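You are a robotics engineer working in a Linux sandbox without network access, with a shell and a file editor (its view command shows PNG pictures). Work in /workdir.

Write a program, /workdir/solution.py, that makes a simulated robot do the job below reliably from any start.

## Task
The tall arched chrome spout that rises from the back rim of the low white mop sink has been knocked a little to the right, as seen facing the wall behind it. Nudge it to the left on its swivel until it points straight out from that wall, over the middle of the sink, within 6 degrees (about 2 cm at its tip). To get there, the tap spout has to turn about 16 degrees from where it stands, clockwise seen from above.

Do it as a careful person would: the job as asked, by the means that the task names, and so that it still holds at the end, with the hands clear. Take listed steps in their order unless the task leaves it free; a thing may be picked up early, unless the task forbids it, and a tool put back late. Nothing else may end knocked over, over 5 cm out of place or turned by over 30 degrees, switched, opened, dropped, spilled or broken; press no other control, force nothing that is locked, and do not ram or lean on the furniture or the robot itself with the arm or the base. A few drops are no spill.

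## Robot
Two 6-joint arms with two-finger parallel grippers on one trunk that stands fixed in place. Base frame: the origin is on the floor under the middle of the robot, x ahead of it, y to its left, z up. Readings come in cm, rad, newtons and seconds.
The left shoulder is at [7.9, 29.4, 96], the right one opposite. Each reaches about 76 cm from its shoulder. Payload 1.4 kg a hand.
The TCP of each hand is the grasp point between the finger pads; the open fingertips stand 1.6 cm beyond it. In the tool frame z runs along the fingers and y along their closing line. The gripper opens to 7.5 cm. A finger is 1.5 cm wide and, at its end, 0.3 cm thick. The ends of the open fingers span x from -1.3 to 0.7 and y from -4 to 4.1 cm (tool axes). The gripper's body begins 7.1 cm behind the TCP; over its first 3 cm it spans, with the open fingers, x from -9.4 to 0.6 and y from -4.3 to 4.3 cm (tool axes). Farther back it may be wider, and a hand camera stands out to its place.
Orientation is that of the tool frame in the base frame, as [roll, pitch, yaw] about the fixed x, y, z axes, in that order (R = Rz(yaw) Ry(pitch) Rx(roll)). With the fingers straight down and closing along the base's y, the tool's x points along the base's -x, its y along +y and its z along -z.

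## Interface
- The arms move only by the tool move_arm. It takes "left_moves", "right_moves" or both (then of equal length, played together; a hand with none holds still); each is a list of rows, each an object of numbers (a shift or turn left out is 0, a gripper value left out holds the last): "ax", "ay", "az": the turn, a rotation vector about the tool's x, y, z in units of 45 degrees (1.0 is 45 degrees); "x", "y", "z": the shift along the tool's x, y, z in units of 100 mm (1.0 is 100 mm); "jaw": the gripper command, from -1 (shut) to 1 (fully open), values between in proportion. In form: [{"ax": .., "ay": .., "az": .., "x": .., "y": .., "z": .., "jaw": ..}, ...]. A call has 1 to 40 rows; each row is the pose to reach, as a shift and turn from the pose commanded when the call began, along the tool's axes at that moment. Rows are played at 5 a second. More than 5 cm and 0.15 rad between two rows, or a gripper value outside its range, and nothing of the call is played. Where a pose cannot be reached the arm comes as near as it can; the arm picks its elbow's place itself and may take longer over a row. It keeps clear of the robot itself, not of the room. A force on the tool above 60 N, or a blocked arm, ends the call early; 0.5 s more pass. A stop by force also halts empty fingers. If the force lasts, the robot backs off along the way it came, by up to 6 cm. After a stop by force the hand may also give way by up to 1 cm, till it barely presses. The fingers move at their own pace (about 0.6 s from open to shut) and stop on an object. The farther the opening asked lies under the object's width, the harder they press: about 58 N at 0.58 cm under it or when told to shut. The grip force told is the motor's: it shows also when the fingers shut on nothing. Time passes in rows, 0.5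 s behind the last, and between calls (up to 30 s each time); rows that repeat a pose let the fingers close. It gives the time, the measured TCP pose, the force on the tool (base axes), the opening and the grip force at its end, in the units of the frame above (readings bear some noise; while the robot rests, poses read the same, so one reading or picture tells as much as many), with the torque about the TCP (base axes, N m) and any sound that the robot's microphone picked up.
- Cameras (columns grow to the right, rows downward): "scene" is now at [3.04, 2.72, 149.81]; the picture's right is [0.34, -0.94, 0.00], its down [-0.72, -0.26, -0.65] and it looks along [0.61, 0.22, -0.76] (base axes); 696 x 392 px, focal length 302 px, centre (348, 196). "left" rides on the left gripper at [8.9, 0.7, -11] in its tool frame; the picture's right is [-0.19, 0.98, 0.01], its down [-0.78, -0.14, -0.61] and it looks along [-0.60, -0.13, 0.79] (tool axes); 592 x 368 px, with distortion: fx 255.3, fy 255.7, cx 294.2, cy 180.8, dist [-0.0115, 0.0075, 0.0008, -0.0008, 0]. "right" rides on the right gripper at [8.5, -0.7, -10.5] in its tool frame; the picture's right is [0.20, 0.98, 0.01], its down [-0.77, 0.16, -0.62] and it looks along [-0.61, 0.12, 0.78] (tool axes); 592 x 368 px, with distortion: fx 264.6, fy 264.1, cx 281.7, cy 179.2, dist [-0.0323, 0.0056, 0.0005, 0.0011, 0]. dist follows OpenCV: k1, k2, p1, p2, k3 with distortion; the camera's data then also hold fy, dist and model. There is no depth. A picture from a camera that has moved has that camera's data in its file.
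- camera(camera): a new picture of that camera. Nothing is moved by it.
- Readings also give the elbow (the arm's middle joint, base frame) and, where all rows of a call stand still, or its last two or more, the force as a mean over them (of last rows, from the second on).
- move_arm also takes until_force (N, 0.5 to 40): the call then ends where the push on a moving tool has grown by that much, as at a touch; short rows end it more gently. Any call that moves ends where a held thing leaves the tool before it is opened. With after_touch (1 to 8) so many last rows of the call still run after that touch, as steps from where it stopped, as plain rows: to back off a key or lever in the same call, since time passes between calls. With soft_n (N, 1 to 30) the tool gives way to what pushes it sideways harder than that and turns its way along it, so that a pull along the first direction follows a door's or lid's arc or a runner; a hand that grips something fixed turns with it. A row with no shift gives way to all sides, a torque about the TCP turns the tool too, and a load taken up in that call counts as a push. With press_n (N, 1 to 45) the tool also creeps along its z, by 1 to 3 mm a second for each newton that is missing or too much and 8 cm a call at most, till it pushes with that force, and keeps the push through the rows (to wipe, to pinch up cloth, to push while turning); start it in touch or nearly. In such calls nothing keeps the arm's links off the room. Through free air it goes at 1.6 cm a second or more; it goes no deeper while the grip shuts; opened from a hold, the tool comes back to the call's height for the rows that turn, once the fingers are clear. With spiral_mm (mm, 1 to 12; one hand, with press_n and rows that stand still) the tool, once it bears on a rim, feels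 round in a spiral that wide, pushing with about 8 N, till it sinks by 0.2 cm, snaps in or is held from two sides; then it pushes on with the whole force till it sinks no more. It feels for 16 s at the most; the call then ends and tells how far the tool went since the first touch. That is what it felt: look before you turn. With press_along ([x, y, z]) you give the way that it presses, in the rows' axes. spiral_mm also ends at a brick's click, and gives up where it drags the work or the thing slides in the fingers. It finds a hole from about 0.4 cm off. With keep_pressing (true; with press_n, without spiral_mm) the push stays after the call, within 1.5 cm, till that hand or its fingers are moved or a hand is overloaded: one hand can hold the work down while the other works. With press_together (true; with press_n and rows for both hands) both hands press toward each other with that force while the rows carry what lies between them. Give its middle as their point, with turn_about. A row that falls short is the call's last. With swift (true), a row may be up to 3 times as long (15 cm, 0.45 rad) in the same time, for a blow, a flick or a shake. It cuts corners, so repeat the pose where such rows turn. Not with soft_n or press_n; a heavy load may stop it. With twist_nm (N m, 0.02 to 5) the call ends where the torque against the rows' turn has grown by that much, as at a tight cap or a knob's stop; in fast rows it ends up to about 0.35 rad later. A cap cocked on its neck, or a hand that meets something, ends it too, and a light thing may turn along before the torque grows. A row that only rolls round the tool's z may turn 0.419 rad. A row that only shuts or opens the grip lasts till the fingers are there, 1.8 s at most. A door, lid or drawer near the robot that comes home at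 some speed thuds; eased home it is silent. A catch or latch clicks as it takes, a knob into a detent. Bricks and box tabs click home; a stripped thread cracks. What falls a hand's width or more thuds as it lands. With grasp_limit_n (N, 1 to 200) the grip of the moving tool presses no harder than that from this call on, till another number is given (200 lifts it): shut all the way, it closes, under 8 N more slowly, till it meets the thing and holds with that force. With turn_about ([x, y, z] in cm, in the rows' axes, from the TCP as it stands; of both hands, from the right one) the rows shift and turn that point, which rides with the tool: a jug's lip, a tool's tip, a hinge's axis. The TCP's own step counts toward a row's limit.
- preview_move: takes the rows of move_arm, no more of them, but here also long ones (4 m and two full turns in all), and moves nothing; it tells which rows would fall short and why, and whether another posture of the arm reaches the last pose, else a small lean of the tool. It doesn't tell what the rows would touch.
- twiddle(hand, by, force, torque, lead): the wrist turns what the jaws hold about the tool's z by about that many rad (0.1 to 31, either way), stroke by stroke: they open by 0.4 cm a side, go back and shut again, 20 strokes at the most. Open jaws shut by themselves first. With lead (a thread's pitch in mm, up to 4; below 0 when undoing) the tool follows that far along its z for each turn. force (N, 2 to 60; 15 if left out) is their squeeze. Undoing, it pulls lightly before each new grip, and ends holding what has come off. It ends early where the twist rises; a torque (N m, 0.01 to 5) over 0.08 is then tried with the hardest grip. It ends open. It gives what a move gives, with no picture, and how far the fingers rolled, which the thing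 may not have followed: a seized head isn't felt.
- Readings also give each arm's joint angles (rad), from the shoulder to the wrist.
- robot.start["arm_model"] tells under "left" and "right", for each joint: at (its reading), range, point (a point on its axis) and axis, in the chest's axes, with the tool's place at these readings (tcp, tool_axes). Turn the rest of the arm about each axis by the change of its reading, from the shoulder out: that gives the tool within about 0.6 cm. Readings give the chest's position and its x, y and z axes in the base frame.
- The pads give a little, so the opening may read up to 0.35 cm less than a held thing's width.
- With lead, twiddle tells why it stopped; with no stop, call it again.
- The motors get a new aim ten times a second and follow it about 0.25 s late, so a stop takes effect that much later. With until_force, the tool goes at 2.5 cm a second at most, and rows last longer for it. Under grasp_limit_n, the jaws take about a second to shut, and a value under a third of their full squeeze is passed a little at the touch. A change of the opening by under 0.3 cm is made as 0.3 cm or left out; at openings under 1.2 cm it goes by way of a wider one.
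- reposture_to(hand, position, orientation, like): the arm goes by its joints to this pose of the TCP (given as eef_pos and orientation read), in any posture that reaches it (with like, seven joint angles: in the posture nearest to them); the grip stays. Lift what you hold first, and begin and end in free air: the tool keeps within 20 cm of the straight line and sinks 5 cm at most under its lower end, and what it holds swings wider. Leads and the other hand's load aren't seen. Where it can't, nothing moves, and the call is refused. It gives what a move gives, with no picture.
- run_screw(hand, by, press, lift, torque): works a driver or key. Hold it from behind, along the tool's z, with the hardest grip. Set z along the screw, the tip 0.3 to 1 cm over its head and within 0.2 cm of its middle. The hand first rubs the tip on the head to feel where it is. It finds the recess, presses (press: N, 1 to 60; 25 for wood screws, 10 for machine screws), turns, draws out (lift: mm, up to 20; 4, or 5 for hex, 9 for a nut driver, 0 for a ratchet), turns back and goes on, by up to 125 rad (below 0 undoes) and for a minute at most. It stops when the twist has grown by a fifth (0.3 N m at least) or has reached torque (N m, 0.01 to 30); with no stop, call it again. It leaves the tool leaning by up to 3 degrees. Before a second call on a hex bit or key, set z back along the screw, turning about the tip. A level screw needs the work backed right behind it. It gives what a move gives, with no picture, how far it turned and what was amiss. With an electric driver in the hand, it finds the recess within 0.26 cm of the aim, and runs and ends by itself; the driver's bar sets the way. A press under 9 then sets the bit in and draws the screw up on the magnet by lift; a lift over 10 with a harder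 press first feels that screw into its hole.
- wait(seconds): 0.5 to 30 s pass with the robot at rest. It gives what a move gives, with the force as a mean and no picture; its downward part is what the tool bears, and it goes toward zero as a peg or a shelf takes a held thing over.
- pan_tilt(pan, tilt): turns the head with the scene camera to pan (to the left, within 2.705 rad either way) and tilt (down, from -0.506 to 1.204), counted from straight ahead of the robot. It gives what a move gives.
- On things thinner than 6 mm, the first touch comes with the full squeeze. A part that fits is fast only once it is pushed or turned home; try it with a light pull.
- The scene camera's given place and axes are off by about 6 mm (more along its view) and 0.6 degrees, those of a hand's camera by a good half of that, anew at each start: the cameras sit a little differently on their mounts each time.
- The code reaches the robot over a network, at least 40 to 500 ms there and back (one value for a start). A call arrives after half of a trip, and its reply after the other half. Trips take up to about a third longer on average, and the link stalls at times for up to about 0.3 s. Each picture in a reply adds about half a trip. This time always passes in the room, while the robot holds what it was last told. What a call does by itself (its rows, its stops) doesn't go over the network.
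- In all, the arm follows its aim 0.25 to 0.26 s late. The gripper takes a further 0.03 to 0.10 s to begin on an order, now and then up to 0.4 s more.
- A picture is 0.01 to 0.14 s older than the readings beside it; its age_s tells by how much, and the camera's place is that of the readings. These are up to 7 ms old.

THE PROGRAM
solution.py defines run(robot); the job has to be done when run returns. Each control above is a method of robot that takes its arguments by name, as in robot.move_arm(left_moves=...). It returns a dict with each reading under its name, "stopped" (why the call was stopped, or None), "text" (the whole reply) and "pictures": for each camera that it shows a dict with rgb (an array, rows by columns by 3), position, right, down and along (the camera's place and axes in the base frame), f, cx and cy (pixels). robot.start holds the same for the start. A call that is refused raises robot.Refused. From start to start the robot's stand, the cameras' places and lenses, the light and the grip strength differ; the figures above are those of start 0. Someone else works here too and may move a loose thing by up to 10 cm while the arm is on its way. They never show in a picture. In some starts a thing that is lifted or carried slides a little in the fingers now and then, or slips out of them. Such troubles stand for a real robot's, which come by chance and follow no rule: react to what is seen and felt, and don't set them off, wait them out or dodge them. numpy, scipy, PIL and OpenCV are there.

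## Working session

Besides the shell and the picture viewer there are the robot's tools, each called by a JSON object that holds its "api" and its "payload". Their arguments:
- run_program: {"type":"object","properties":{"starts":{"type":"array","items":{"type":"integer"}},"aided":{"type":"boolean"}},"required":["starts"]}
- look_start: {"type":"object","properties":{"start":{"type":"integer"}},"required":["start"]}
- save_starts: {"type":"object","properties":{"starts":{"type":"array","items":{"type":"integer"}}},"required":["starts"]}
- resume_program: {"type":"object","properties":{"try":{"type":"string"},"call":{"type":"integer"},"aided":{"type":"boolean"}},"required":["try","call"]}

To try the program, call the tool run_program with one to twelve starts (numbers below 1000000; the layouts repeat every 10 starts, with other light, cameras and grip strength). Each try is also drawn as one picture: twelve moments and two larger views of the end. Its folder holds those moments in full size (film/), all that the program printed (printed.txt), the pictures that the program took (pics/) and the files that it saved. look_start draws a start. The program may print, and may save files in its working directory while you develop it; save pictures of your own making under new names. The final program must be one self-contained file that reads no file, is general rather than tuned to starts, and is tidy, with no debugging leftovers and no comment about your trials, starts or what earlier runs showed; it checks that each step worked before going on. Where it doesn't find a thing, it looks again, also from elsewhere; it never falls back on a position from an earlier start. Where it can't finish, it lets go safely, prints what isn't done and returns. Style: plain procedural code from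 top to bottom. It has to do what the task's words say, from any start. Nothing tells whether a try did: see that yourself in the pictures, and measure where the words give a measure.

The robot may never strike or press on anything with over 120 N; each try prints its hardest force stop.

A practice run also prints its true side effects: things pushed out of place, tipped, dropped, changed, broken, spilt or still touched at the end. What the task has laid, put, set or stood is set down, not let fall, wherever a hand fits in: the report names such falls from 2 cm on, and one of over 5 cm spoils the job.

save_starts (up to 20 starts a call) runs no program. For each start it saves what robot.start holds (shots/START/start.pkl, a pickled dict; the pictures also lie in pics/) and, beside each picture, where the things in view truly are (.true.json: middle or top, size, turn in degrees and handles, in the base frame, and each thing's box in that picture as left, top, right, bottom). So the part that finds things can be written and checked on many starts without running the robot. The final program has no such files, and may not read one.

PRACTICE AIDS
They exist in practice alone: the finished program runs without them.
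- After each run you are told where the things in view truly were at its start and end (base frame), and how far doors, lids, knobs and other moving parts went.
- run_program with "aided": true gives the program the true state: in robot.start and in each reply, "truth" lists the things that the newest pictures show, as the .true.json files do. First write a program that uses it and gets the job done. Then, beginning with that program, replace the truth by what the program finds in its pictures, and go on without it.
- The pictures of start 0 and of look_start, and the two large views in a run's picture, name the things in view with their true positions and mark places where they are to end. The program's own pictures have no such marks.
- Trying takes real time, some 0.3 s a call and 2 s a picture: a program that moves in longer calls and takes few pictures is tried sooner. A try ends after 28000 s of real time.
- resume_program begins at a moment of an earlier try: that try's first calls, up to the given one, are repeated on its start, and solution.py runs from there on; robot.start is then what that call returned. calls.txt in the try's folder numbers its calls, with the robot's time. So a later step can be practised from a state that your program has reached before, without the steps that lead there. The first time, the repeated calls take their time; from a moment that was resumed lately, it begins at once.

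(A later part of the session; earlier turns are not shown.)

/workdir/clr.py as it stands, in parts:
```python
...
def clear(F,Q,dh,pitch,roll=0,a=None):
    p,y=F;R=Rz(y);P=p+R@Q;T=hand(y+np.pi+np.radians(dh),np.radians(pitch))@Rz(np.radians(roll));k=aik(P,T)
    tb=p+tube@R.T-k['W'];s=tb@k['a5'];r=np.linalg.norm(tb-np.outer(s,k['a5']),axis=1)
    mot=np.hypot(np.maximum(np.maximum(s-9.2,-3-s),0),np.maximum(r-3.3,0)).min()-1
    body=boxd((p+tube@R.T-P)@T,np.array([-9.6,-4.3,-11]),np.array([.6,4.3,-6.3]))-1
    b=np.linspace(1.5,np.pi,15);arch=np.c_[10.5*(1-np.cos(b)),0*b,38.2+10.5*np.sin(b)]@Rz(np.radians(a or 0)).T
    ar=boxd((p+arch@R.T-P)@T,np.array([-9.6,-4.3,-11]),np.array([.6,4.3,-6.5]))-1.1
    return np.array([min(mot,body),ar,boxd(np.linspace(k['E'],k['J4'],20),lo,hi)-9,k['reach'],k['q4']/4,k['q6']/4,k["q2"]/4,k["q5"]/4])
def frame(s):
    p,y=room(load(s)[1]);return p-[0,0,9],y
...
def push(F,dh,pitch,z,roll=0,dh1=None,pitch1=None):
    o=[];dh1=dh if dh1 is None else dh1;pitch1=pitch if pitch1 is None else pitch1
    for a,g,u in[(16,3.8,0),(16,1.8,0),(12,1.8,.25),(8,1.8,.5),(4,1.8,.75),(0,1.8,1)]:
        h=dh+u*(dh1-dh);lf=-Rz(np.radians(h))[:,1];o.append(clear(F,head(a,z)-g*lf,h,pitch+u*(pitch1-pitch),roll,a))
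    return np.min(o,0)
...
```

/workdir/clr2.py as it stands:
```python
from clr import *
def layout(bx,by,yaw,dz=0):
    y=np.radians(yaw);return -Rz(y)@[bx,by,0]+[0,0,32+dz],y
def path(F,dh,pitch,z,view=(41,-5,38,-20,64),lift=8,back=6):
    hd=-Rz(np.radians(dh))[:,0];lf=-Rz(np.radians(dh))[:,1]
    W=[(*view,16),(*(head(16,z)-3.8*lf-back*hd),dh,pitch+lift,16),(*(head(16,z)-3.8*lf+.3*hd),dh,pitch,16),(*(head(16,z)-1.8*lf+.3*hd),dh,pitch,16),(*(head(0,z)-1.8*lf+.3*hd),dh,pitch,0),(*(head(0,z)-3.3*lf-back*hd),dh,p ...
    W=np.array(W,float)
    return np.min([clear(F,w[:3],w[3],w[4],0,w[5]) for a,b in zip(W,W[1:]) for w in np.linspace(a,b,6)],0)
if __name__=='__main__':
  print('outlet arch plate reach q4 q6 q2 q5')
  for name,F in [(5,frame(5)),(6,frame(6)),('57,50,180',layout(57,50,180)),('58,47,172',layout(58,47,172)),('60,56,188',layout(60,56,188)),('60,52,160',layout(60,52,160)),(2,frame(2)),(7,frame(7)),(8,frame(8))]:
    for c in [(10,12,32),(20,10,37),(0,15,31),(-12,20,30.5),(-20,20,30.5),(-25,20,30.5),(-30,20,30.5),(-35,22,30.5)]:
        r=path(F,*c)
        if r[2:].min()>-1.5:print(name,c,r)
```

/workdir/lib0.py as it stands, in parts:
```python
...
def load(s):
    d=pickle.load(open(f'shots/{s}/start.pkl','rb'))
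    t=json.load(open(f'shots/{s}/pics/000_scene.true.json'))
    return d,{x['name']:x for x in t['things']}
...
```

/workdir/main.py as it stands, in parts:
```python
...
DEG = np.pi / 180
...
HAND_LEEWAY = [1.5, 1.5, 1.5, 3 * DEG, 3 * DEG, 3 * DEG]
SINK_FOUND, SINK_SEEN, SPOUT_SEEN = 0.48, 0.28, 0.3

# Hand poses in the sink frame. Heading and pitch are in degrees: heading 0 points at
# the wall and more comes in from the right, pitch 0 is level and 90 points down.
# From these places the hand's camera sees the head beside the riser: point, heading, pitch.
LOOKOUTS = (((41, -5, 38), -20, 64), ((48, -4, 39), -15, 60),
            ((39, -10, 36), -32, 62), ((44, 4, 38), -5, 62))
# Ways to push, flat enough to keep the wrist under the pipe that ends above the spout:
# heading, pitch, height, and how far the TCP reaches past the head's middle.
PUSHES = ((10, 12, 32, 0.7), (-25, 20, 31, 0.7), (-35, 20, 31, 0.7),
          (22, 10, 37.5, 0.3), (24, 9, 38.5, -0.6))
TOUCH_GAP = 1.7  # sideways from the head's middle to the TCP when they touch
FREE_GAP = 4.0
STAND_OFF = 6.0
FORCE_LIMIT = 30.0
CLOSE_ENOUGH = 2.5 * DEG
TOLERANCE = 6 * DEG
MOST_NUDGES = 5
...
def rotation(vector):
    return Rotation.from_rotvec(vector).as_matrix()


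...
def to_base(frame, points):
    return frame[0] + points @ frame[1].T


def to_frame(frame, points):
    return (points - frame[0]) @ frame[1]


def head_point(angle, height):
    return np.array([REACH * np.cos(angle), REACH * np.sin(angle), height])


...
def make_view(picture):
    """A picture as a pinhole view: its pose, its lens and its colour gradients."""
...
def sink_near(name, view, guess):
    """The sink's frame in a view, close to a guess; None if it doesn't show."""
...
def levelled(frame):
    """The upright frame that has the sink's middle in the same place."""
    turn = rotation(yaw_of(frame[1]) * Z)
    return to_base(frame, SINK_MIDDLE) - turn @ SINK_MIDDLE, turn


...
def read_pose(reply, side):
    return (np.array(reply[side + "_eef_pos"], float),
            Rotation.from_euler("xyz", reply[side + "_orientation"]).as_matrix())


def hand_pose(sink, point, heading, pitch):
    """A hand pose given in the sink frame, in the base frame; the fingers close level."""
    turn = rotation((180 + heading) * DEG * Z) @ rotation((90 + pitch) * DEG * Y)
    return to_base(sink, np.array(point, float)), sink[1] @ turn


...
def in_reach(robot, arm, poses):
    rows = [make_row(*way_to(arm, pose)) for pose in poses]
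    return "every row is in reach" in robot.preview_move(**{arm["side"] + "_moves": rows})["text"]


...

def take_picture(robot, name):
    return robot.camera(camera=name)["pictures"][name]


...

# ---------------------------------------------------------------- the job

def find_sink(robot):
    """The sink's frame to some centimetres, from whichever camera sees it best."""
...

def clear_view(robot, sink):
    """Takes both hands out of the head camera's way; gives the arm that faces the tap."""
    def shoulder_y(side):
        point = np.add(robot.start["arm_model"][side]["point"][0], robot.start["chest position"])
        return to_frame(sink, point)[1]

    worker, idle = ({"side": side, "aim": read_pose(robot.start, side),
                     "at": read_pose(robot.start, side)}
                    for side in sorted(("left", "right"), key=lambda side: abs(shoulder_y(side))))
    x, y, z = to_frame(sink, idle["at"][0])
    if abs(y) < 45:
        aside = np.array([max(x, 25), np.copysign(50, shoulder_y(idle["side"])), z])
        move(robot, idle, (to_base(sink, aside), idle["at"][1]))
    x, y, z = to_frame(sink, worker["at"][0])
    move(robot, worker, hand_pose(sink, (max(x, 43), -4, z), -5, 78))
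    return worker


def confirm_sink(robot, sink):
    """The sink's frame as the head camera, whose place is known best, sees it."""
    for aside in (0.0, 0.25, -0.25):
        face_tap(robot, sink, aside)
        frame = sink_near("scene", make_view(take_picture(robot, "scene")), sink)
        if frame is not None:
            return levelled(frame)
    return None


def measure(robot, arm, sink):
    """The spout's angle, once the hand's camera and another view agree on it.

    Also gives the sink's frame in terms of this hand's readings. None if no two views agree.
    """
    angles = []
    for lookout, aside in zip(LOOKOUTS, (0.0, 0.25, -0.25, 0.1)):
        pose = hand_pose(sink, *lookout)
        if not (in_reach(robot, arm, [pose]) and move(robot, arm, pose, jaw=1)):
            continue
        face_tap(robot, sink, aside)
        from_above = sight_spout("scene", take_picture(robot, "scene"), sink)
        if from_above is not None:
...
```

```bash
cd /workdir && cat clr.py && cat > clr3.py <<'EOF'
from clr2 import *
np.set_printoptions(precision=1,suppress=True,linewidth=200)
print('outlet arch plate reach q4 q6 q2 q5')
for v in [(41,-5,38,-20,64),(41,-5,38,-15,64),(41,-1,38,-8,62),(42,-1,41,-8,60),(44,0,40,-6,58),(42,-2,40,-14,62),(42,-2,40,-4,62),(48,-4,39,-12,60)]:
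    print(v)
    for s in (2,5,6,7,8):
        print('   ',s,clear(frame(s),np.array(v[:3],float),v[3],v[4],0,16))
EOF
python clr3.py; python - <<'EOF'
import pickle,numpy as np
from scipy.spatial.transform import Rotation as R
np.set_printoptions(precision=2,suppress=True,linewidth=200)
for s in range(20):
    d=pickle.load(open(f'/workdir/shots/{s}/start.pkl','rb'));c=d['pictures']['left']
    M=R.from_euler('xyz',d['left_orientation']).as_matrix()
    print(s,(np.array(c['position'])-d['left_eef_pos'])@M,np.array(c['along'])@M,round(c['f']),c['rgb'].shape,round(d['pictures']['scene']['f']))
EOF
```

```text
from lib0 import *
np.set_printoptions(precision=1,suppress=True,linewidth=200)
# analytic IK of the left arm (tool: J6 axis 4.42 toward -x, J5 16.63 behind the TCP)
d,_=load(0);m=d['arm_model']['left'];P0=np.array(m['point'])+[0,0,96];T0=np.array(m['tool_axes']).T;tcp0=np.array(m['tcp'])+[0,0,96]
L1=np.linalg.norm(P0[3]-P0[1]);L2=np.linalg.norm(P0[4]-P0[3]);L3=7.4
def aik(P,R):
    W=P+R@[-4.40,0,-16.63];q1=np.arctan2(W[1]-30,W[0]-6);e=np.array([np.cos(q1),np.sin(q1),0]);n=np.array([-e[1],e[0],0]);z=R[:,2]
    u=z-n*(z@n);u/=np.linalg.norm(u);J4=W-L3*u;a5=np.cross(u,n);S=np.array([6,30,96])+2*e
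    r=(J4-S)@e;h=J4[2]-96;D=np.hypot(r,h)
    al=np.arccos(np.clip((L1**2+D*D-L2**2)/(2*L1*D),-1,1))+np.arctan2(h,r);E=S+L1*(np.cos(al)*e+[0,0,np.sin(al)])
    f=(J4-E)/L2;q4=np.arctan2(f[2],f@e)-np.arctan2(u[2],u@e)
    q6=np.arctan2(a5@R[:,1],-a5@R[:,0])
    return dict(W=W,J4=J4,E=E,a5=a5,reach=50.85-D,q4=88-abs(np.degrees(q4)),q2=118-(90-np.degrees(al)),q6=118-abs(np.degrees(q6)),q5=88-abs(np.degrees(np.arcsin(z@n))))
lo=np.array([-8,-42,87.]);hi=np.array([12,42,89.3])
def boxd(P,lo,hi):return np.linalg.norm(np.maximum(np.maximum(lo-P,P-hi),0),axis=-1).min()
tube=np.r_[np.linspace([25.5,5,53],[25.5,5,57],5),np.linspace([25.5,5,57],[0,11,57],20)]
def clear(F,Q,dh,pitch,roll=0,a=None):
    p,y=F;R=Rz(y);P=p+R@Q;T=hand(y+np.pi+np.radians(dh),np.radians(pitch))@Rz(np.radians(roll));k=aik(P,T)
    tb=p+tube@R.T-k['W'];s=tb@k['a5'];r=np.linalg.norm(tb-np.outer(s,k['a5']),axis=1)
    mot=np.hypot(np.maximum(np.maximum(s-9.2,-3-s),0),np.maximum(r-3.3,0)).min()-1
    body=boxd((p+tube@R.T-P)@T,np.array([-9.6,-4.3,-11]),np.array([.6,4.3,-6.3]))-1
    b=np.linspace(1.5,np.pi,15);arch=np.c_[10.5*(1-np.cos(b)),0*b,38.2+10.5*np.sin(b)]@Rz(np.radians(a or 0)).T
    ar=boxd((p+arch@R.T-P)@T,np.array([-9.6,-4.3,-11]),np.array([.6,4.3,-6.5]))-1.1
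    return np.array([min(mot,body),ar,boxd(np.linspace(k['E'],k['J4'],20),lo,hi)-9,k['reach'],k['q4']/4,k['q6']/4,k["q2"]/4,k["q5"]/4])
def frame(s):
    p,y=room(load(s)[1]);return p-[0,0,9],y
head=lambda a,z:Rz(np.radians(a))@[21,0,z]
def push(F,dh,pitch,z,roll=0,dh1=None,pitch1=None):
    o=[];dh1=dh if dh1 is None else dh1;pitch1=pitch if pitch1 is None else pitch1
    for a,g,u in[(16,3.8,0),(16,1.8,0),(12,1.8,.25),(8,1.8,.5),(4,1.8,.75),(0,1.8,1)]:
        h=dh+u*(dh1-dh);lf=-Rz(np.radians(h))[:,1];o.append(clear(F,head(a,z)-g*lf,h,pitch+u*(pitch1-pitch),roll,a))
    return np.min(o,0)
if __name__=='__main__':
    k=aik(tcp0,T0);print(k,P0)
    print('outlet arch plate reach q4 q6 q2')
    print('tried',push(frame(6),-15,32,33.5),clear(frame(6),np.array([26.5,8.2,33.5]),-15,48,0,16))
    for s in (5,6,0,2,8):
        F=frame(s);res=[]
        for roll in(-90,-60,-30,0,30):
            res=[]
            for dh in range(-30,41,10):
                for pitch in range(5,56,5):
                    for z in(29.5,31.5,33.5,35.5,37.5):
                        c=push(F,dh,pitch,z,roll);res.append((min(c[0]-1.5,*c[1:]),roll,dh,pitch,z,c))
            res.sort(key=lambda r:-r[0])
            for r in res[:(5 if roll==0 else 2)]:print(s,'%.1f'%r[0],*r[1:])
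outlet arch plate reach q4 q6 q2 q5
(41, -5, 38, -20, 64)
    2 [12.2 17.9 18.7  8.9 12.1 14.  15.2 16.2]
    5 [12.2 17.9  7.8 22.6 15.8  7.5 19.4 15.5]
    6 [12.2 17.9  9.7 20.9 14.2  6.4 19.4 15.5]
    7 [12.2 17.9 17.3  4.8 10.5 14.6 12.7 16.3]
    8 [12.2 17.9 15.3  0.1  6.4 15.1  8.9 16.4]
(41, -5, 38, -15, 64)
    2 [11.8 17.6 18.8  9.5 12.9 15.4 15.4 16.5]
    5 [11.8 17.6  7.3 23.2 16.6  8.9 19.5 15.5]
    6 [11.8 17.6  9.3 21.5 15.   7.8 19.5 15.5]
    7 [11.8 17.6 17.5  5.3 11.3 16.  13.  16.6]
    8 [11.8 17.6 15.6  0.6  7.6 16.5  9.5 16.7]
(41, -1, 38, -8, 62)
    2 [10.8 16.8 18.9 13.5 16.3 18.2 16.9 16.8]
    5 [10.8 16.8  2.9 28.  20.  11.5 20.5 15.3]
    6 [10.8 16.8  5.  26.4 18.1 10.2 20.7 15.1]
    7 [10.8 16.8 18.3  9.2 14.9 18.8 14.8 17. ]
    8 [10.8 16.8 17.   4.4 12.2 19.2 12.4 17.2]
(42, -1, 41, -8, 60)
    2 [11.1 19.3 19.2 14.8 15.9 18.  18.5 16.4]
    5 [11.1 19.3  3.8 28.6 18.1 10.6 22.5 14.7]
    6 [11.1 19.3  6.3 26.7 16.2  9.3 22.5 14.6]
    7 [11.1 19.3 19.1 10.6 14.9 18.6 16.3 16.6]
    8 [11.1 19.3 18.   5.9 12.5 19.  14.1 16.7]
(44, 0, 40, -6, 58)
    2 [13.4 20.9 17.9 17.7 18.  18.3 19.  16.1]
    5 [13.4 20.9  1.9 30.3 19.1  9.8 22.1 14.1]
    6 [13.4 20.9  4.8 28.2 17.1  8.5 22.2 14. ]
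    7 [13.4 20.9 18.8 13.5 17.1 18.9 17.  16.3]
    8 [13.4 20.9 18.6  8.8 15.  19.5 15.2 16.5]
(42, -2, 40, -14, 62)
    2 [11.5 18.9 19.4 12.9 14.4 16.1 17.5 16.2]
    5 [11.5 18.9  5.1 26.7 17.   9.  21.5 15.1]
    6 [11.5 18.9  7.5 24.8 15.3  7.8 21.5 15. ]
    7 [11.5 18.9 18.7  8.8 13.2 16.7 15.3 16.4]
    8 [11.5 18.9 17.4  4.  10.6 17.2 12.8 16.5]
(42, -2, 40, -4, 62)
    2 [10.9 18.3 19.2 13.9 15.9 18.8 17.9 17. ]
    5 [10.9 18.3  3.8 28.  18.9 11.8 21.8 15.3]
    6 [10.9 18.3  6.2 26.2 17.1 10.6 21.8 15.2]
    7 [10.9 18.3 18.9  9.8 14.7 19.4 15.7 17.2]
    8 [10.9 18.3 17.6  5.  12.2 19.8 13.4 17.4]
(48, -4, 39, -12, 60)
    2 [18.1 24.8 18.1 15.7 15.5 14.4 18.1 15.3]
    5 [18.1 24.8  6.7 25.3 15.4  5.3 20.5 14.5]
    6 [18.1 24.8  9.3 23.1 13.6  4.4 20.3 14.6]
    7 [18.1 24.8 19.  11.9 14.8 15.3 16.2 15.6]
    8 [18.1 24.8 18.4  7.5 12.9 16.1 14.4 15.8]
0 [  8.85   0.71 -11.04] [-0.6  -0.13  0.79] 255 (368, 592, 3) 302
1 [  8.5    0.88 -10.81] [-0.61 -0.01  0.79] 241 (368, 592, 3) 240
2 [  7.8    1.1  -10.62] [-0.58 -0.03  0.81] 254 (368, 592, 3) 311
3 [  7.81   0.67 -10.7 ] [-0.61 -0.04  0.79] 282 (368, 592, 3) 237
4 [  7.98   1.2  -10.65] [-0.64 -0.02  0.77] 216 (368, 592, 3) 279
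5 [  8.49   0.53 -10.59] [-0.57 -0.04  0.82] 240 (368, 592, 3) 271
6 [  8.9    0.91 -11.11] [-0.56 -0.04  0.83] 251 (368, 592, 3) 248
7 [  8.6    1.42 -10.75] [-0.64 -0.04  0.77] 246 (368, 592, 3) 316
8 [  7.82   1.26 -10.68] [-0.65 -0.09  0.75] 234 (368, 592, 3) 301
9 [  8.6    1.17 -10.8 ] [-0.65 -0.13  0.75] 205 (368, 592, 3) 259
10 [  7.93   1.4  -10.95] [-0.55 -0.1   0.83] 269 (368, 592, 3) 325
11 [  8.02   0.73 -10.66] [-0.67 -0.08  0.74] 240 (368, 592, 3) 234
12 [  8.68   0.89 -10.68] [-0.63 -0.05  0.78] 232 (368, 592, 3) 318
13 [  8.75   0.8  -10.78] [-0.61 -0.03  0.79] 227 (368, 592, 3) 288
14 [  8.59   0.85 -10.68] [-0.58 -0.05  0.81] 238 (368, 592, 3) 242
15 [  8.46   0.33 -10.94] [-0.6  -0.09  0.8 ] 224 (368, 592, 3) 295
16 [  8.13   0.61 -10.62] [-0.6  -0.12  0.79] 218 (368, 592, 3) 295
17 [  8.12   0.59 -10.83] [-0.55 -0.05  0.83] 267 (368, 592, 3) 261
18 [  8.65   0.85 -10.71] [-0.65 -0.08  0.76] 242 (368, 592, 3) 324
19 [  7.95   1.06 -10.86] [-0.57 -0.03  0.82] 245 (368, 592, 3) 280
```

```bash
cd /workdir && cp main.py main_v1.py && python - <<'EOF'
s=open('main.py').read()

s=s.replace('''# From these places the hand's camera sees the head beside the riser: point, heading, pitch.
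LOOKOUTS = (((41, -5, 38), -20, 64), ((48, -4, 39), -15, 60),
            ((39, -10, 36), -32, 62), ((44, 4, 38), -5, 62))
''','''# From these places the hand's camera sees the tap between the fingers: point, heading, pitch.
LOOKOUTS = (((42, -3, 40), -10, 62), ((48, -4, 40), -6, 60),
            ((43, -3, 41), -16, 60), ((42, -8, 38), -20, 62))
''')
s=s.replace('''FORCE_LIMIT = 30.0
CLOSE_ENOUGH = 2.5 * DEG
''','''MOST_LAG = 4.5
FORCE_LIMIT = 30.0
AGREEMENT = 2 * DEG
CLOSE_ENOUGH = 2.5 * DEG
''')
a=s.index('def clear_view')
s=s[:a]+'''def clear_view(robot, sink):
    """Takes both hands out of the head camera's way; gives the arm that faces the tap."""
    def shoulder_y(side):
        point = np.add(robot.start["arm_model"][side]["point"][0], robot.start["chest position"])
        return to_frame(sink, point)[1]

    worker, idle = ({"side": side, "aim": read_pose(robot.start, side),
                     "at": read_pose(robot.start, side)}
                    for side in sorted(("left", "right"), key=lambda side: abs(shoulder_y(side))))
    x, y, z = to_frame(sink, idle["at"][0])
    places = [np.array([max(x, 25), np.copysign(aside, shoulder_y(idle["side"])), z])
              for aside in (50, 47, 44, 40) if aside > abs(y) + 3]
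    move_to_any(robot, idle, [(to_base(sink, place), idle["at"][1]) for place in places])
    x, y, z = to_frame(sink, worker["at"][0])
    poses = [hand_pose(sink, (max(x, 43), aside, z), -5, 78) for aside in (-4, 0, -8)]
    return worker if move_to_any(robot, worker, poses) else None


def confirm_sink(robot, sink):
    """The sink's frame as the head camera, whose place is known best, sees it."""
    for aside in GLANCES:
        frame = sink_near("scene", make_view(head_picture(robot, sink, aside)), sink)
        if frame is not None:
            return levelled(frame)
    return None


def look_with_hand(robot, arm, sink, lookout):
    """The sink's frame and the spout's angle as seen from a lookout; None if they don't show."""
    if not move_to_any(robot, arm, [hand_pose(sink, *lookout)]):
        return None
    return sight_spout(arm["side"], take_picture(robot, arm["side"]), sink)


def measure_angle(robot, arm, sink):
    """The spout's angle, once two looks agree on it: the head's first, then the hand's."""
    angles = []
    for look in GLANCES + LOOKOUTS:
        if look in GLANCES:
            sight = sight_spout("scene", head_picture(robot, sink, look), sink)
        else:
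            sight = look_with_hand(robot, arm, sink, look)
        if sight is None:
            continue
        for angle in angles:
            if abs(angle - sight[1]) < AGREEMENT:
                return (angle + sight[1]) / 2
        angles.append(sight[1])
    return None


def sink_for_hand(robot, arm, sink, angle):
    """The sink's frame in terms of the hand's readings, which are a centimetre or two off.

    A look counts only if it shows the spout at its known angle. Without such a look,
    the head camera's frame has to serve.
    """
    for lookout in LOOKOUTS:
        sight = look_with_hand(robot, arm, sink, lookout)
        if sight is None or abs(sight[1] - angle) > AGREEMENT:
            continue
        tcp = arm["at"][0]
        to_head = head_point(sight[1], 0) - to_frame(sight[0], tcp)
        origin = tcp + sink[1] @ (to_head - head_point(angle, 0))
        if np.linalg.norm(origin - sink[0]) < 6:
            return origin, sink[1]
    return sink


def push_path(sink, angle, goal, push):
    """Poses: before the head, beside it, touching it, at the goal, off it again, drawn back."""
    heading, pitch, height, past = push
    back, right = rotation(heading * DEG * Z).T[:2]
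    side = np.sign(angle - goal) * right
    stations = ((angle, FREE_GAP, STAND_OFF, 8), (angle, FREE_GAP, -past, 0),
                (angle, TOUCH_GAP, -past, 0), (goal, TOUCH_GAP, -past, 0),
                (goal, FREE_GAP, -past, 0), (goal, FREE_GAP, STAND_OFF, 8))
    return [hand_pose(sink, head_point(at, height) + gap * side + away * back, heading, pitch + dip)
            for at, gap, away, dip in stations]


def push_along(robot, arm, touch, end):
    """Pushes in short strokes, making up for the arm's lag; gives the share of the way left."""
    way, flank, lag = end[0] - touch[0], end[1] @ Y, np.zeros(3)
    length = np.linalg.norm(way)
    for distance in np.r_[np.arange(0, length - 0.5, 2.0), [length] * 6]:
        point = touch[0] + way * distance / length
        unhindered = move(robot, arm, (point + lag, end[1]), gently=True)
        left = (end[0] - arm["at"][0]) @ flank / (way @ flank)
        if left * length < 0.2 or not unhindered:
            break
        lag = np.clip(lag + 0.8 * (point - arm["at"][0]) * [1, 1, 0], -MOST_LAG, MOST_LAG)
    return left


def nudge(robot, arm, sink, angle, goal):
    """One push from angle toward goal, ending with the hand drawn back.

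    Gives the angle that the fingers got to by their readings; None if they did not get to push.
    """
    paths = (push_path(sink, angle, goal, push) for push in PUSHES)
    path = next((path for path in paths if in_reach(robot, arm, path)), None)
    if path is None:
        print("The spout is out of the arm's reach.")
        return None
    before, beside, touch, end, off, drawn_back = path
    if not move(robot, arm, before, jaw=-1):
        return None
    if not move(robot, arm, beside, gently=True):
        move(robot, arm, before)
        return None
    left = push_along(robot, arm, touch, end)
    for position, turn in (off, drawn_back):
        move(robot, arm, (position + left * (touch[0] - end[0]), turn))
    return goal + left * (angle - goal)


def straighten_spout(robot):
    """Does the job; gives None when it is done, else what went wrong."""
    sink = find_sink(robot)
    if sink is None:
        return "the mop sink was not found, so the spout is untouched"
    arm = clear_view(robot, sink)
    if arm is None:
        return "the hand did not get in front of the tap, so the spout is untouched"
    sink = confirm_sink(robot, sink)
    if sink is None:
        return "a second look did not bear out the sink, so the spout is untouched"

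    reached = None
    for nudges in range(MOST_NUDGES + 1):
        if not move_to_any(robot, arm, [hand_pose(sink, *lookout) for lookout in LOOKOUTS]):
            return "the hand did not get to its place clear of the tap, so the spout is unchecked"
        angle = measure_angle(robot, arm, sink)
        if angle is None:
            return "the spout's direction could not be measured"
        print(f"The spout points {angle / DEG:+.1f} degrees to the right of straight out.")
        if abs(angle) < CLOSE_ENOUGH or nudges == MOST_NUDGES:
            break
        if reached is not None and abs(reached - angle) < TOLERANCE:
            # The spout followed the fingers, so the difference is how far off they truly are.
            goal = reached - angle
        else:
            work_frame, goal = sink_for_hand(robot, arm, sink, angle), 0.0
        reached = nudge(robot, arm, work_frame, angle, goal)
    return None if abs(angle) < TOLERANCE else "the spout does not point straight out yet"


def run(robot):
    try:
        trouble = straighten_spout(robot)
    except robot.Refused as refusal:
        trouble = f"the robot refused a call, so the spout is unchecked ({refusal})"
    if trouble:
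        print(f"Not done: {trouble}.")
    else:
        print("Done: the spout points straight out over the sink, and the hands are clear.")
'''
old=s[s.index('def take_picture'):s.index('# ---------------------------------------------------------------- the job')]
new='''def move_to_any(robot, arm, poses):
    """Takes the open hand to the first of these poses that is in reach; tells whether it is there."""
    pose = next((pose for pose in poses if in_reach(robot, arm, [pose])), None)
    return pose is not None and move(robot, arm, pose, jaw=1)


def take_picture(robot, name):
    return robot.camera(camera=name)["pictures"][name]


def head_picture(robot, sink, aside):
    """Turns the head to the tap, or by aside past it, and takes a picture."""
    line = to_base(sink, np.array([12.0, 0, 22])) - robot.start["pictures"]["scene"]["position"]
    tilt = np.arctan2(-line[2], np.hypot(line[0], line[1]))
    robot.pan_tilt(pan=float(np.arctan2(line[1], line[0]) + aside), tilt=float(min(tilt, 1.2)))
    return take_picture(robot, "scene")


'''
s=s.replace(old,new)
s=s.replace('''SINK_FOUND, SINK_SEEN, SPOUT_SEEN = 0.48, 0.28, 0.3
''','''SINK_FOUND, SINK_SEEN, SPOUT_SEEN = 0.48, 0.28, 0.3

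# How far the head pans past the tap, look by look.
GLANCES = (0.1, -0.1, 0.35, -0.35)
''')
open('main.py','w').write(s)
EOF
cat > dbg.py <<'EOF'


import pickle
np.set_printoptions(precision=2,suppress=True,linewidth=200)
LOG=[];ST={}
EXTRA=True
_run,_sight,_move,_sfh,_pp,_nudge=run,sight_spout,move,sink_for_hand,push_path,nudge
def sight_spout(name,pic,guess):
    r=_sight(name,pic,guess);LOG.append(('sight',name,pic,guess,r,ST.get('at')));print('  ',name,None if r is None else round(r[1]/DEG,2));return r
def move(robot,arm,pose,**k):
    r=_move(robot,arm,pose,**k);ST['at']=arm['at'];LOG.append(('move',pose,arm['at'],k,r));return r
def sink_for_hand(robot,arm,sink,angle):
    if EXTRA:
        for l in LOOKOUTS[:0:-1]: look_with_hand(robot,arm,sink,l)
    r=_sfh(robot,arm,sink,angle);LOG.append(('meas',sink,arm['at'],(angle,r)))
    print('   hand offset',to_frame(sink,r[0]))
    return r
def push_path(sink,angle,goal,push):
    LOG.append(('path',sink,angle,goal,push));ST['push']=push;return _pp(sink,angle,goal,push)
def nudge(robot,arm,sink,angle,goal):
    r=_nudge(robot,arm,sink,angle,goal);print('   push',ST['push'],'goal',round(goal/DEG,1),'reached',r and round(r/DEG,1));return r
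def run(robot):
    try:_run(robot)
    finally:pickle.dump(LOG,open('log.pkl','wb'))
EOF
cat main.py dbg.py > solution.py && python -c "import solution"
```

```text
(no output)
```

{"api": "run_program", "payload": {"starts": [20,21,22,23,24,25,26,27,28,29,35,36]}}

```text
start 20: the program ran to its end; ended at 48 s after 39 calls; force stops 0; side effects: none; picture: runs/007_start20/film.png
truly, at the start (base frame, cm): tap spout middle [72.2, -0.6, 68.3], turned to 16.0 degrees (shut 0.0, open 60.0); doser water valve middle [58.6, -22.8, 100.1], turned to 90.0 degrees (shut 0.0, open 90.0); doser tap middle [67.5, -8.3, 101.1], turned to 0.0 degrees (shut 0.0, open 90.0)
truly, at the end (base frame, cm): tap spout middle [73.6, 1.2, 68.3], turned to 0.3 degrees (shut 0.0, open 60.0); sixth locker latch middle [81.8, 45.3, 77.2], turned to 90.0 degrees (shut 0.0, open 90.0); doser water valve middle [58.6, -22.8, 100.1], turned to 90.0 degrees (shut 0.0, open 90.0)
truly, parts that move: tap spout turns from 0 (shut) to 60 (open) degrees: 16 at the start, 0.3 to 16 on the way, 0.3 at the end; doser water valve turns from 0 (shut) to 90 (open) degrees: 90 at the start, 90 to 90 on the way, 90 at the end; doser tap turns from 0 (shut) to 90 (open) degrees: 0 at the start, 0 to 0 on the way, 0 at the end; sixth locker latch turns from 0 (shut) to 90 (open) degrees: 90 at the start, 90 to 90 on the way, 90 at the end; tap lever turns from 0 (shut) to 40 (open) degrees: -0 at the start, -0 to -0 on the way, -0 at the end
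   scene 15.39
   scene 15.71
The spout points +15.6 degrees to the right of straight out.
   left 16.14
   left 15.76
   left 15.83
   left 16.16
   hand offset [-0.74  0.55 -0.34]
   push (10, 12, 32, 0.7) goal 0.0 reached 0.1
   scene 0.25
   scene -0.02
The spout points +0.1 degrees to the right of straight out.
Done: the spout points straight out over the sink, and the hands are clear.

start 21: the program ran to its end; ended at 48 s after 39 calls; force stops 0; side effects: none; picture: runs/007_start21/film.png
truly, at the start (base frame, cm): tap spout middle [74.9, -1.9, 67.4], turned to 16.0 degrees (shut 0.0, open 60.0); doser water valve middle [63.1, -25.1, 99.3], turned to 90.0 degrees (shut 0.0, open 90.0); doser tap middle [70.8, -9.9, 100.2], turned to 0.0 degrees (shut 0.0, open 90.0)
truly, at the end (base frame, cm): tap spout middle [76.3, 0.2, 67.4], turned to -1.5 degrees (shut 0.0, open 60.0); sixth locker latch middle [80.7, 44.6, 76.3], turned to 90.0 degrees (shut 0.0, open 90.0); doser water valve middle [63.1, -25.1, 99.3], turned to 90.0 degrees (shut 0.0, open 90.0)
truly, parts that move: tap spout turns from 0 (shut) to 60 (open) degrees: 16 at the start, -1.5 to 16 on the way, -1.5 at the end; doser water valve turns from 0 (shut) to 90 (open) degrees: 90 at the start, 90 to 90 on the way, 90 at the end; doser tap turns from 0 (shut) to 90 (open) degrees: 0 at the start, 0 to 0 on the way, 0 at the end; sixth locker latch turns from 0 (shut) to 90 (open) degrees: 90 at the start, 90 to 90 on the way, 90 at the end; tap lever turns from 0 (shut) to 40 (open) degrees: -0 at the start, -0 to -0 on the way, -0 at the end
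   scene 15.63
   scene 15.7
The spout points +15.7 degrees to the right of straight out.
   left 15.72
   left 15.84
   left 15.86
   left 15.78
   hand offset [-0.55  1.34 -0.88]
   push (10, 12, 32, 0.7) goal 0.0 reached -0.1
   scene -1.98
   scene -2.07
The spout points -2.0 degrees to the right of straight out.
Done: the spout points straight out over the sink, and the hands are clear.

start 22: the program ran to its end; ended at 84 s after 52 calls; force stops 0; side effects: none; picture: runs/007_start22/film.png
truly, at the start (base frame, cm): tap spout middle [74.0, 5.5, 68.7], turned to 16.0 degrees (shut 0.0, open 60.0); doser water valve middle [63.3, -18.2, 100.5], turned to 90.0 degrees (shut 0.0, open 90.0); doser tap middle [70.3, -2.7, 101.5], turned to 0.0 degrees (shut 0.0, open 90.0)
truly, at the end (base frame, cm): tap spout middle [75.1, 7.4, 68.7], turned to 1.0 degrees (shut 0.0, open 60.0); sixth locker latch middle [77.9, 52.2, 77.6], turned to 90.0 degrees (shut 0.0, open 90.0); doser water valve middle [63.3, -18.2, 100.5], turned to 90.0 degrees (shut 0.0, open 90.0)
truly, parts that move: tap spout turns from 0 (shut) to 60 (open) degrees: 16 at the start, 1 to 16 on the way, 1 at the end; doser water valve turns from 0 (shut) to 90 (open) degrees: 90 at the start, 90 to 90 on the way, 90 at the end; doser tap turns from 0 (shut) to 90 (open) degrees: 0 at the start, 0 to 0 on the way, 0 at the end; sixth locker latch turns from 0 (shut) to 90 (open) degrees: 90 at the start, 90 to 90 on the way, 90 at the end; sixth locker door turns from 0 (shut) to 105 (open) degrees: 0 at the start, 0 to 0 on the way, 0 at the end; tap lever turns from 0 (shut) to 40 (open) degrees: -0 at the start, -0 to -0 on the way, -0 at the end
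   scene 15.65
   scene 15.44
The spout points +15.5 degrees to the right of straight out.
   left 15.67
   left 15.64
   left 15.76
   left 15.63
   hand offset [-1.56  2.54  0.53]
   push (10, 12, 32, 0.7) goal 0.0 reached 0.2
   scene 3.1
   scene 2.9
The spout points +3.0 degrees to the right of straight out.
   push (10, 12, 32, 0.7) goal -2.8 reached -2.3
   scene 0.74
   scene 0.69
The spout points +0.7 degrees to the right of straight out.
Done: the spout points straight out over the sink, and the hands are clear.

start 23: the program ran to its end; ended at 53 s after 39 calls; force stops 0; side effects: none; picture: runs/007_start23/film.png
truly, at the start (base frame, cm): tap spout middle [72.4, -6.8, 69.0], turned to 16.0 degrees (shut 0.0, open 60.0); doser water valve middle [57.2, -27.9, 100.8], turned to 90.0 degrees (shut 0.0, open 90.0); doser tap middle [67.2, -14.0, 101.8], turned to 0.0 degrees (shut 0.0, open 90.0)
truly, at the end (base frame, cm): tap spout middle [74.1, -4.9, 69.0], turned to -0.8 degrees (shut 0.0, open 60.0); doser water valve middle [57.2, -27.9, 100.8], turned to 90.0 degrees (shut 0.0, open 90.0); sixth locker latch middle [85.3, 38.3, 77.9], turned to 90.0 degrees (shut 0.0, open 90.0)
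truly, parts that move: tap spout turns from 0 (shut) to 60 (open) degrees: 16 at the start, -0.8 to 16 on the way, -0.8 at the end; doser water valve turns from 0 (shut) to 90 (open) degrees: 90 at the start, 90 to 90 on the way, 90 at the end; doser tap turns from 0 (shut) to 90 (open) degrees: 0 at the start, 0 to 0 on the way, 0 at the end; sixth locker latch turns from 0 (shut) to 90 (open) degrees: 90 at the start, 90 to 90 on the way, 90 at the end; tap lever turns from 0 (shut) to 40 (open) degrees: -0 at the start, -0 to -0 on the way, -0 at the end
   scene 15.61
   scene 15.67
The spout points +15.6 degrees to the right of straight out.
   left 15.83
   left 15.94
   left 15.92
   left 15.96
   hand offset [0.25 0.03 0.49]
   push (10, 12, 32, 0.7) goal 0.0 reached 0.4
   scene -1.05
   scene -1.41
The spout points -1.2 degrees to the right of straight out.
Done: the spout points straight out over the sink, and the hands are clear.

start 24: the program ran to its end; ended at 71 s after 54 calls; force stops 0; side effects: none; picture: runs/007_start24/film.png
truly, at the start (base frame, cm): tap spout middle [71.1, -9.9, 68.8], turned to 16.0 degrees (shut 0.0, open 60.0); doser water valve middle [57.2, -31.8, 100.6], turned to 90.0 degrees (shut 0.0, open 90.0); doser tap middle [66.3, -17.4, 101.6], turned to 0.0 degrees (shut 0.0, open 90.0)
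truly, at the end (base frame, cm): tap spout middle [72.4, -8.1, 68.8], turned to 0.8 degrees (shut 0.0, open 60.0); doser water valve middle [57.2, -31.8, 100.6], turned to 90.0 degrees (shut 0.0, open 90.0); sixth locker latch middle [81.3, 35.9, 77.7], turned to 90.0 degrees (shut 0.0, open 90.0)
truly, parts that move: tap spout turns from 0 (shut) to 60 (open) degrees: 16 at the start, -2.7 to 16 on the way, 0.8 at the end; doser water valve turns from 0 (shut) to 90 (open) degrees: 90 at the start, 90 to 90 on the way, 90 at the end; doser tap turns from 0 (shut) to 90 (open) degrees: 0 at the start, 0 to 0 on the way, 0 at the end; sixth locker latch turns from 0 (shut) to 90 (open) degrees: 90 at the start, 90 to 90 on the way, 90 at the end; tap lever turns from 0 (shut) to 40 (open) degrees: -0 at the start, -0 to -0 on the way, -0 at the end
   scene 15.35
   scene 15.76
The spout points +15.6 degrees to the right of straight out.
   left 15.7
   left 15.97
   left 15.62
   left 16.08
   hand offset [ 0.55 -0.48  0.25]
   push (10, 12, 32, 0.7) goal 0.0 reached 0.3
   scene -3.41
   scene -2.66
The spout points -3.0 degrees to the right of straight out.
   push (10, 12, 32, 0.7) goal 3.3 reached 2.9
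   scene 0.41
   scene 0.5
The spout points +0.5 degrees to the right of straight out.
Done: the spout points straight out over the sink, and the hands are clear.

start 25: the program ran to its end; ended at 66 s after 43 calls; force stops 0; side effects: none; picture: runs/007_start25/film.png
truly, at the start (base frame, cm): tap spout middle [54.4, 46.6, 67.3], turned to 16.0 degrees (shut 0.0, open 60.0); sixth locker latch middle [30.4, 86.9, 76.2], turned to 90.0 degrees (shut 0.0, open 90.0); third locker latch middle [30.4, 86.9, 120.6], turned to 90.0 degrees (shut 0.0, open 90.0); doser water valve middle [59.3, 21.1, 99.1], turned to 90.0 degrees (shut 0.0, open 90.0)
truly, at the end (base frame, cm): tap spout middle [54.2, 48.7, 67.3], turned to 1.7 degrees (shut 0.0, open 60.0); doser water valve middle [59.3, 21.1, 99.1], turned to 90.0 degrees (shut 0.0, open 90.0)
truly, parts that move: tap spout turns from 0 (shut) to 60 (open) degrees: 16 at the start, 1.4 to 16 on the way, 1.7 at the end; sixth locker latch turns from 0 (shut) to 90 (open) degrees: 90 at the start, 90 to 90 on the way, 90 at the end; third locker latch turns from 0 (shut) to 90 (open) degrees: 90 at the start, 90 to 90 on the way, 90 at the end; doser water valve turns from 0 (shut) to 90 (open) degrees: 90 at the start, 90 to 90 on the way, 90 at the end; doser tap turns from 0 (shut) to 90 (open) degrees: 0 at the start, 0 to 0 on the way, 0 at the end; tap lever turns from 0 (shut) to 40 (open) degrees: -0 at the start, -0 to -0 on the way, -0 at the end
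   scene 15.09
   scene 15.47
The spout points +15.3 degrees to the right of straight out.
   left 16.7
   left 15.05
   left 15.73
   left 15.72
   hand offset [-1.49 -1.69 -0.15]
   push (-25, 20, 31, 0.7) goal 0.0 reached 2.1
   scene 0.96
   scene 1.02
The spout points +1.0 degrees to the right of straight out.
Done: the spout points straight out over the sink, and the hands are clear.

start 26: the program ran to its end; ended at 60 s after 39 calls; force stops 0; side effects: none; picture: runs/007_start26/film.png
truly, at the start (base frame, cm): tap spout middle [51.8, 51.7, 68.2], turned to 16.0 degrees (shut 0.0, open 60.0); sixth locker latch middle [25.5, 90.5, 77.0], turned to 90.0 degrees (shut 0.0, open 90.0); doser water valve middle [58.3, 26.6, 100.0], turned to 90.0 degrees (shut 0.0, open 90.0); doser tap middle [54.0, 43.1, 101.0], turned to 0.0 degrees (shut 0.0, open 90.0)
truly, at the end (base frame, cm): tap spout middle [51.5, 54.2, 68.2], turned to -0.7 degrees (shut 0.0, open 60.0); doser water valve middle [58.3, 26.6, 100.0], turned to 90.0 degrees (shut 0.0, open 90.0)
truly, parts that move: tap spout turns from 0 (shut) to 60 (open) degrees: 16 at the start, -0.7 to 16 on the way, -0.7 at the end; sixth locker latch turns from 0 (shut) to 90 (open) degrees: 90 at the start, 90 to 90 on the way, 90 at the end; doser water valve turns from 0 (shut) to 90 (open) degrees: 90 at the start, 90 to 90 on the way, 90 at the end; doser tap turns from 0 (shut) to 90 (open) degrees: 0 at the start, 0 to 0 on the way, 0 at the end; tap lever turns from 0 (shut) to 40 (open) degrees: -0 at the start, -0 to -0 on the way, -0 at the end
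   scene 15.34
   scene 15.42
The spout points +15.4 degrees to the right of straight out.
   left 15.9
   left 15.9
   left 15.79
   left 15.62
   hand offset [0.5  0.46 0.47]
   push (-25, 20, 31, 0.7) goal 0.0 reached 0.5
   scene -1.52
   scene -0.98
The spout points -1.3 degrees to the right of straight out.
Done: the spout points straight out over the sink, and the hands are clear.

start 27: the program ran to its end; ended at 55 s after 39 calls; force stops 0; side effects: none; picture: runs/007_start27/film.png
truly, at the start (base frame, cm): tap spout middle [72.8, -8.2, 67.4], turned to 16.0 degrees (shut 0.0, open 60.0); doser water valve middle [58.3, -29.7, 99.2], turned to 90.0 degrees (shut 0.0, open 90.0); doser tap middle [67.8, -15.6, 100.2], turned to 0.0 degrees (shut 0.0, open 90.0)
truly, at the end (base frame, cm): tap spout middle [74.3, -6.4, 67.4], turned to 0.2 degrees (shut 0.0, open 60.0); sixth locker latch middle [84.4, 37.2, 76.3], turned to 90.0 degrees (shut 0.0, open 90.0); doser water valve middle [58.3, -29.7, 99.2], turned to 90.0 degrees (shut 0.0, open 90.0)
truly, parts that move: tap spout turns from 0 (shut) to 60 (open) degrees: 16 at the start, 0.2 to 16 on the way, 0.2 at the end; doser water valve turns from 0 (shut) to 90 (open) degrees: 90 at the start, 90 to 90 on the way, 90 at the end; doser tap turns from 0 (shut) to 90 (open) degrees: 0 at the start, 0 to 0 on the way, 0 at the end; sixth locker latch turns from 0 (shut) to 90 (open) degrees: 90 at the start, 90 to 90 on the way, 90 at the end; tap lever turns from 0 (shut) to 40 (open) degrees: -0 at the start, -0 to -0 on the way, -0 at the end
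   scene 15.44
   scene 15.6
The spout points +15.5 degrees to the right of straight out.
   left 15.98
   left 17.34
   left 15.73
   left 16.09
   hand offset [ 0.73  0.69 -0.21]
   push (10, 12, 32, 0.7) goal 0.0 reached 0.1
   scene -0.37
   scene -0.45
The spout points -0.4 degrees to the right of straight out.
Done: the spout points straight out over the sink, and the hands are clear.

start 28: the program ran to its end; ended at 51 s after 42 calls; force stops 0; side effects: none; picture: runs/007_start28/film.png
truly, at the start (base frame, cm): tap spout middle [78.8, -7.7, 67.5], turned to 16.0 degrees (shut 0.0, open 60.0); doser water valve middle [65.1, -29.8, 99.4], turned to 90.0 degrees (shut 0.0, open 90.0); doser tap middle [74.1, -15.3, 100.3], turned to 0.0 degrees (shut 0.0, open 90.0)
truly, at the end (base frame, cm): tap spout middle [80.3, -5.8, 67.5], turned to -0.4 degrees (shut 0.0, open 60.0); sixth locker latch middle [88.7, 38.1, 76.4], turned to 90.0 degrees (shut 0.0, open 90.0); doser water valve middle [65.1, -29.8, 99.4], turned to 90.0 degrees (shut 0.0, open 90.0)
truly, parts that move: tap spout turns from 0 (shut) to 60 (open) degrees: 16 at the start, -0.4 to 16 on the way, -0.4 at the end; doser water valve turns from 0 (shut) to 90 (open) degrees: 90 at the start, 90 to 90 on the way, 90 at the end; doser tap turns from 0 (shut) to 90 (open) degrees: 0 at the start, 0 to 0 on the way, 0 at the end; sixth locker latch turns from 0 (shut) to 90 (open) degrees: 90 at the start, 90 to 90 on the way, 90 at the end; tap lever turns from 0 (shut) to 40 (open) degrees: -0 at the start, -0 to -0 on the way, -0 at the end
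   scene 15.59
   scene 15.49
The spout points +15.5 degrees to the right of straight out.
   left 15.91
   left 15.79
   left 15.84
   left 15.73
   hand offset [-0.01  0.52 -0.15]
   push (22, 10, 37.5, 0.3) goal 0.0 reached 0.4
   scene -1.16
   scene -1.15
The spout points -1.2 degrees to the right of straight out.
Done: the spout points straight out over the sink, and the hands are clear.

start 29: the program ran to its end; ended at 49 s after 39 calls; force stops 0; side effects: none; picture: runs/007_start29/film.png
truly, at the start (base frame, cm): tap spout middle [70.4, -3.4, 68.9], turned to 16.0 degrees (shut 0.0, open 60.0); doser water valve middle [57.0, -25.7, 100.7], turned to 90.0 degrees (shut 0.0, open 90.0); doser tap middle [65.8, -11.1, 101.7], turned to 0.0 degrees (shut 0.0, open 90.0)
truly, at the end (base frame, cm): tap spout middle [71.9, -1.5, 68.9], turned to -0.3 degrees (shut 0.0, open 60.0); sixth locker latch middle [79.7, 42.5, 77.8], turned to 90.0 degrees (shut 0.0, open 90.0); doser water valve middle [57.0, -25.7, 100.7], turned to 90.0 degrees (shut 0.0, open 90.0)
truly, parts that move: tap spout turns from 0 (shut) to 60 (open) degrees: 16 at the start, -0.3 to 16 on the way, -0.3 at the end; doser water valve turns from 0 (shut) to 90 (open) degrees: 90 at the start, 90 to 90 on the way, 90 at the end; doser tap turns from 0 (shut) to 90 (open) degrees: 0 at the start, 0 to 0 on the way, 0 at the end; sixth locker latch turns from 0 (shut) to 90 (open) degrees: 90 at the start, 90 to 90 on the way, 90 at the end; tap lever turns from 0 (shut) to 40 (open) degrees: -0 at the start, -0 to -0 on the way, -0 at the end
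   scene 15.31
   scene 15.46
The spout points +15.4 degrees to the right of straight out.
   left 15.64
   left 15.87
   left 15.96
   left 15.94
   hand offset [-0.38  0.95 -0.47]
   push (10, 12, 32, 0.7) goal 0.0 reached 0.0
   scene -0.99
   scene -0.86
The spout points -0.9 degrees to the right of straight out.
Done: the spout points straight out over the sink, and the hands are clear.

start 35: the program ran to its end; ended at 55 s after 43 calls; force stops 0; side effects: none; picture: runs/007_start35/film.png
truly, at the start (base frame, cm): tap spout middle [54.4, 46.6, 67.3], turned to 16.0 degrees (shut 0.0, open 60.0); doser tap middle [56.1, 37.8, 100.1], turned to 0.0 degrees (shut 0.0, open 90.0); doser water valve middle [59.3, 21.1, 99.1], turned to 90.0 degrees (shut 0.0, open 90.0)
truly, at the end (base frame, cm): tap spout middle [54.2, 48.9, 67.3], turned to 0.6 degrees (shut 0.0, open 60.0); doser water valve middle [59.3, 21.1, 99.1], turned to 90.0 degrees (shut 0.0, open 90.0)
truly, parts that move: tap spout turns from 0 (shut) to 60 (open) degrees: 16 at the start, 0 to 16 on the way, 0.6 at the end; doser tap turns from 0 (shut) to 90 (open) degrees: 0 at the start, 0 to 0 on the way, 0 at the end; doser water valve turns from 0 (shut) to 90 (open) degrees: 90 at the start, 90 to 90 on the way, 90 at the end; tap lever turns from 0 (shut) to 40 (open) degrees: 0 at the start, 0 to 0 on the way, 0 at the end
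   scene 15.64
   scene 14.9
The spout points +15.3 degrees to the right of straight out.
   left 15.52
   left 15.79
   left 15.8
   left 15.68
   hand offset [ 1.95  1.47 -1.02]
   push (-25, 20, 31, 0.7) goal 0.0 reached 1.5
   scene 0.18
   scene 0.41
The spout points +0.3 degrees to the right of straight out.
Done: the spout points straight out over the sink, and the hands are clear.

start 36: the program ran to its end; ended at 52 s after 43 calls; force stops 0; side effects: none; picture: runs/007_start36/film.png
truly, at the start (base frame, cm): tap spout middle [51.8, 51.8, 68.2], turned to 16.0 degrees (shut 0.0, open 60.0); doser water valve middle [58.3, 26.6, 100.0], turned to 90.0 degrees (shut 0.0, open 90.0); doser tap middle [54.0, 43.1, 101.0], turned to 0.0 degrees (shut 0.0, open 90.0)
truly, at the end (base frame, cm): tap spout middle [51.5, 53.9, 68.2], turned to 0.9 degrees (shut 0.0, open 60.0); doser water valve middle [58.3, 26.6, 100.0], turned to 90.0 degrees (shut 0.0, open 90.0)
truly, parts that move: tap spout turns from 0 (shut) to 60 (open) degrees: 16 at the start, 0.9 to 16 on the way, 0.9 at the end; doser water valve turns from 0 (shut) to 90 (open) degrees: 90 at the start, 90 to 90 on the way, 90 at the end; doser tap turns from 0 (shut) to 90 (open) degrees: 0 at the start, 0 to 0 on the way, 0 at the end; tap lever turns from 0 (shut) to 40 (open) degrees: -0 at the start, -0 to -0 on the way, -0 at the end
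   scene 15.89
   scene 15.56
The spout points +15.7 degrees to the right of straight out.
   left 16.15
   left 15.65
   left 16.05
   left 15.83
   hand offset [-0.9   0.87 -0.33]
   push (-25, 20, 31, 0.7) goal 0.0 reached 0.8
   scene 0.61
   scene 0.5
The spout points +0.6 degrees to the right of straight out.
Done: the spout points straight out over the sink, and the hands are clear.
```

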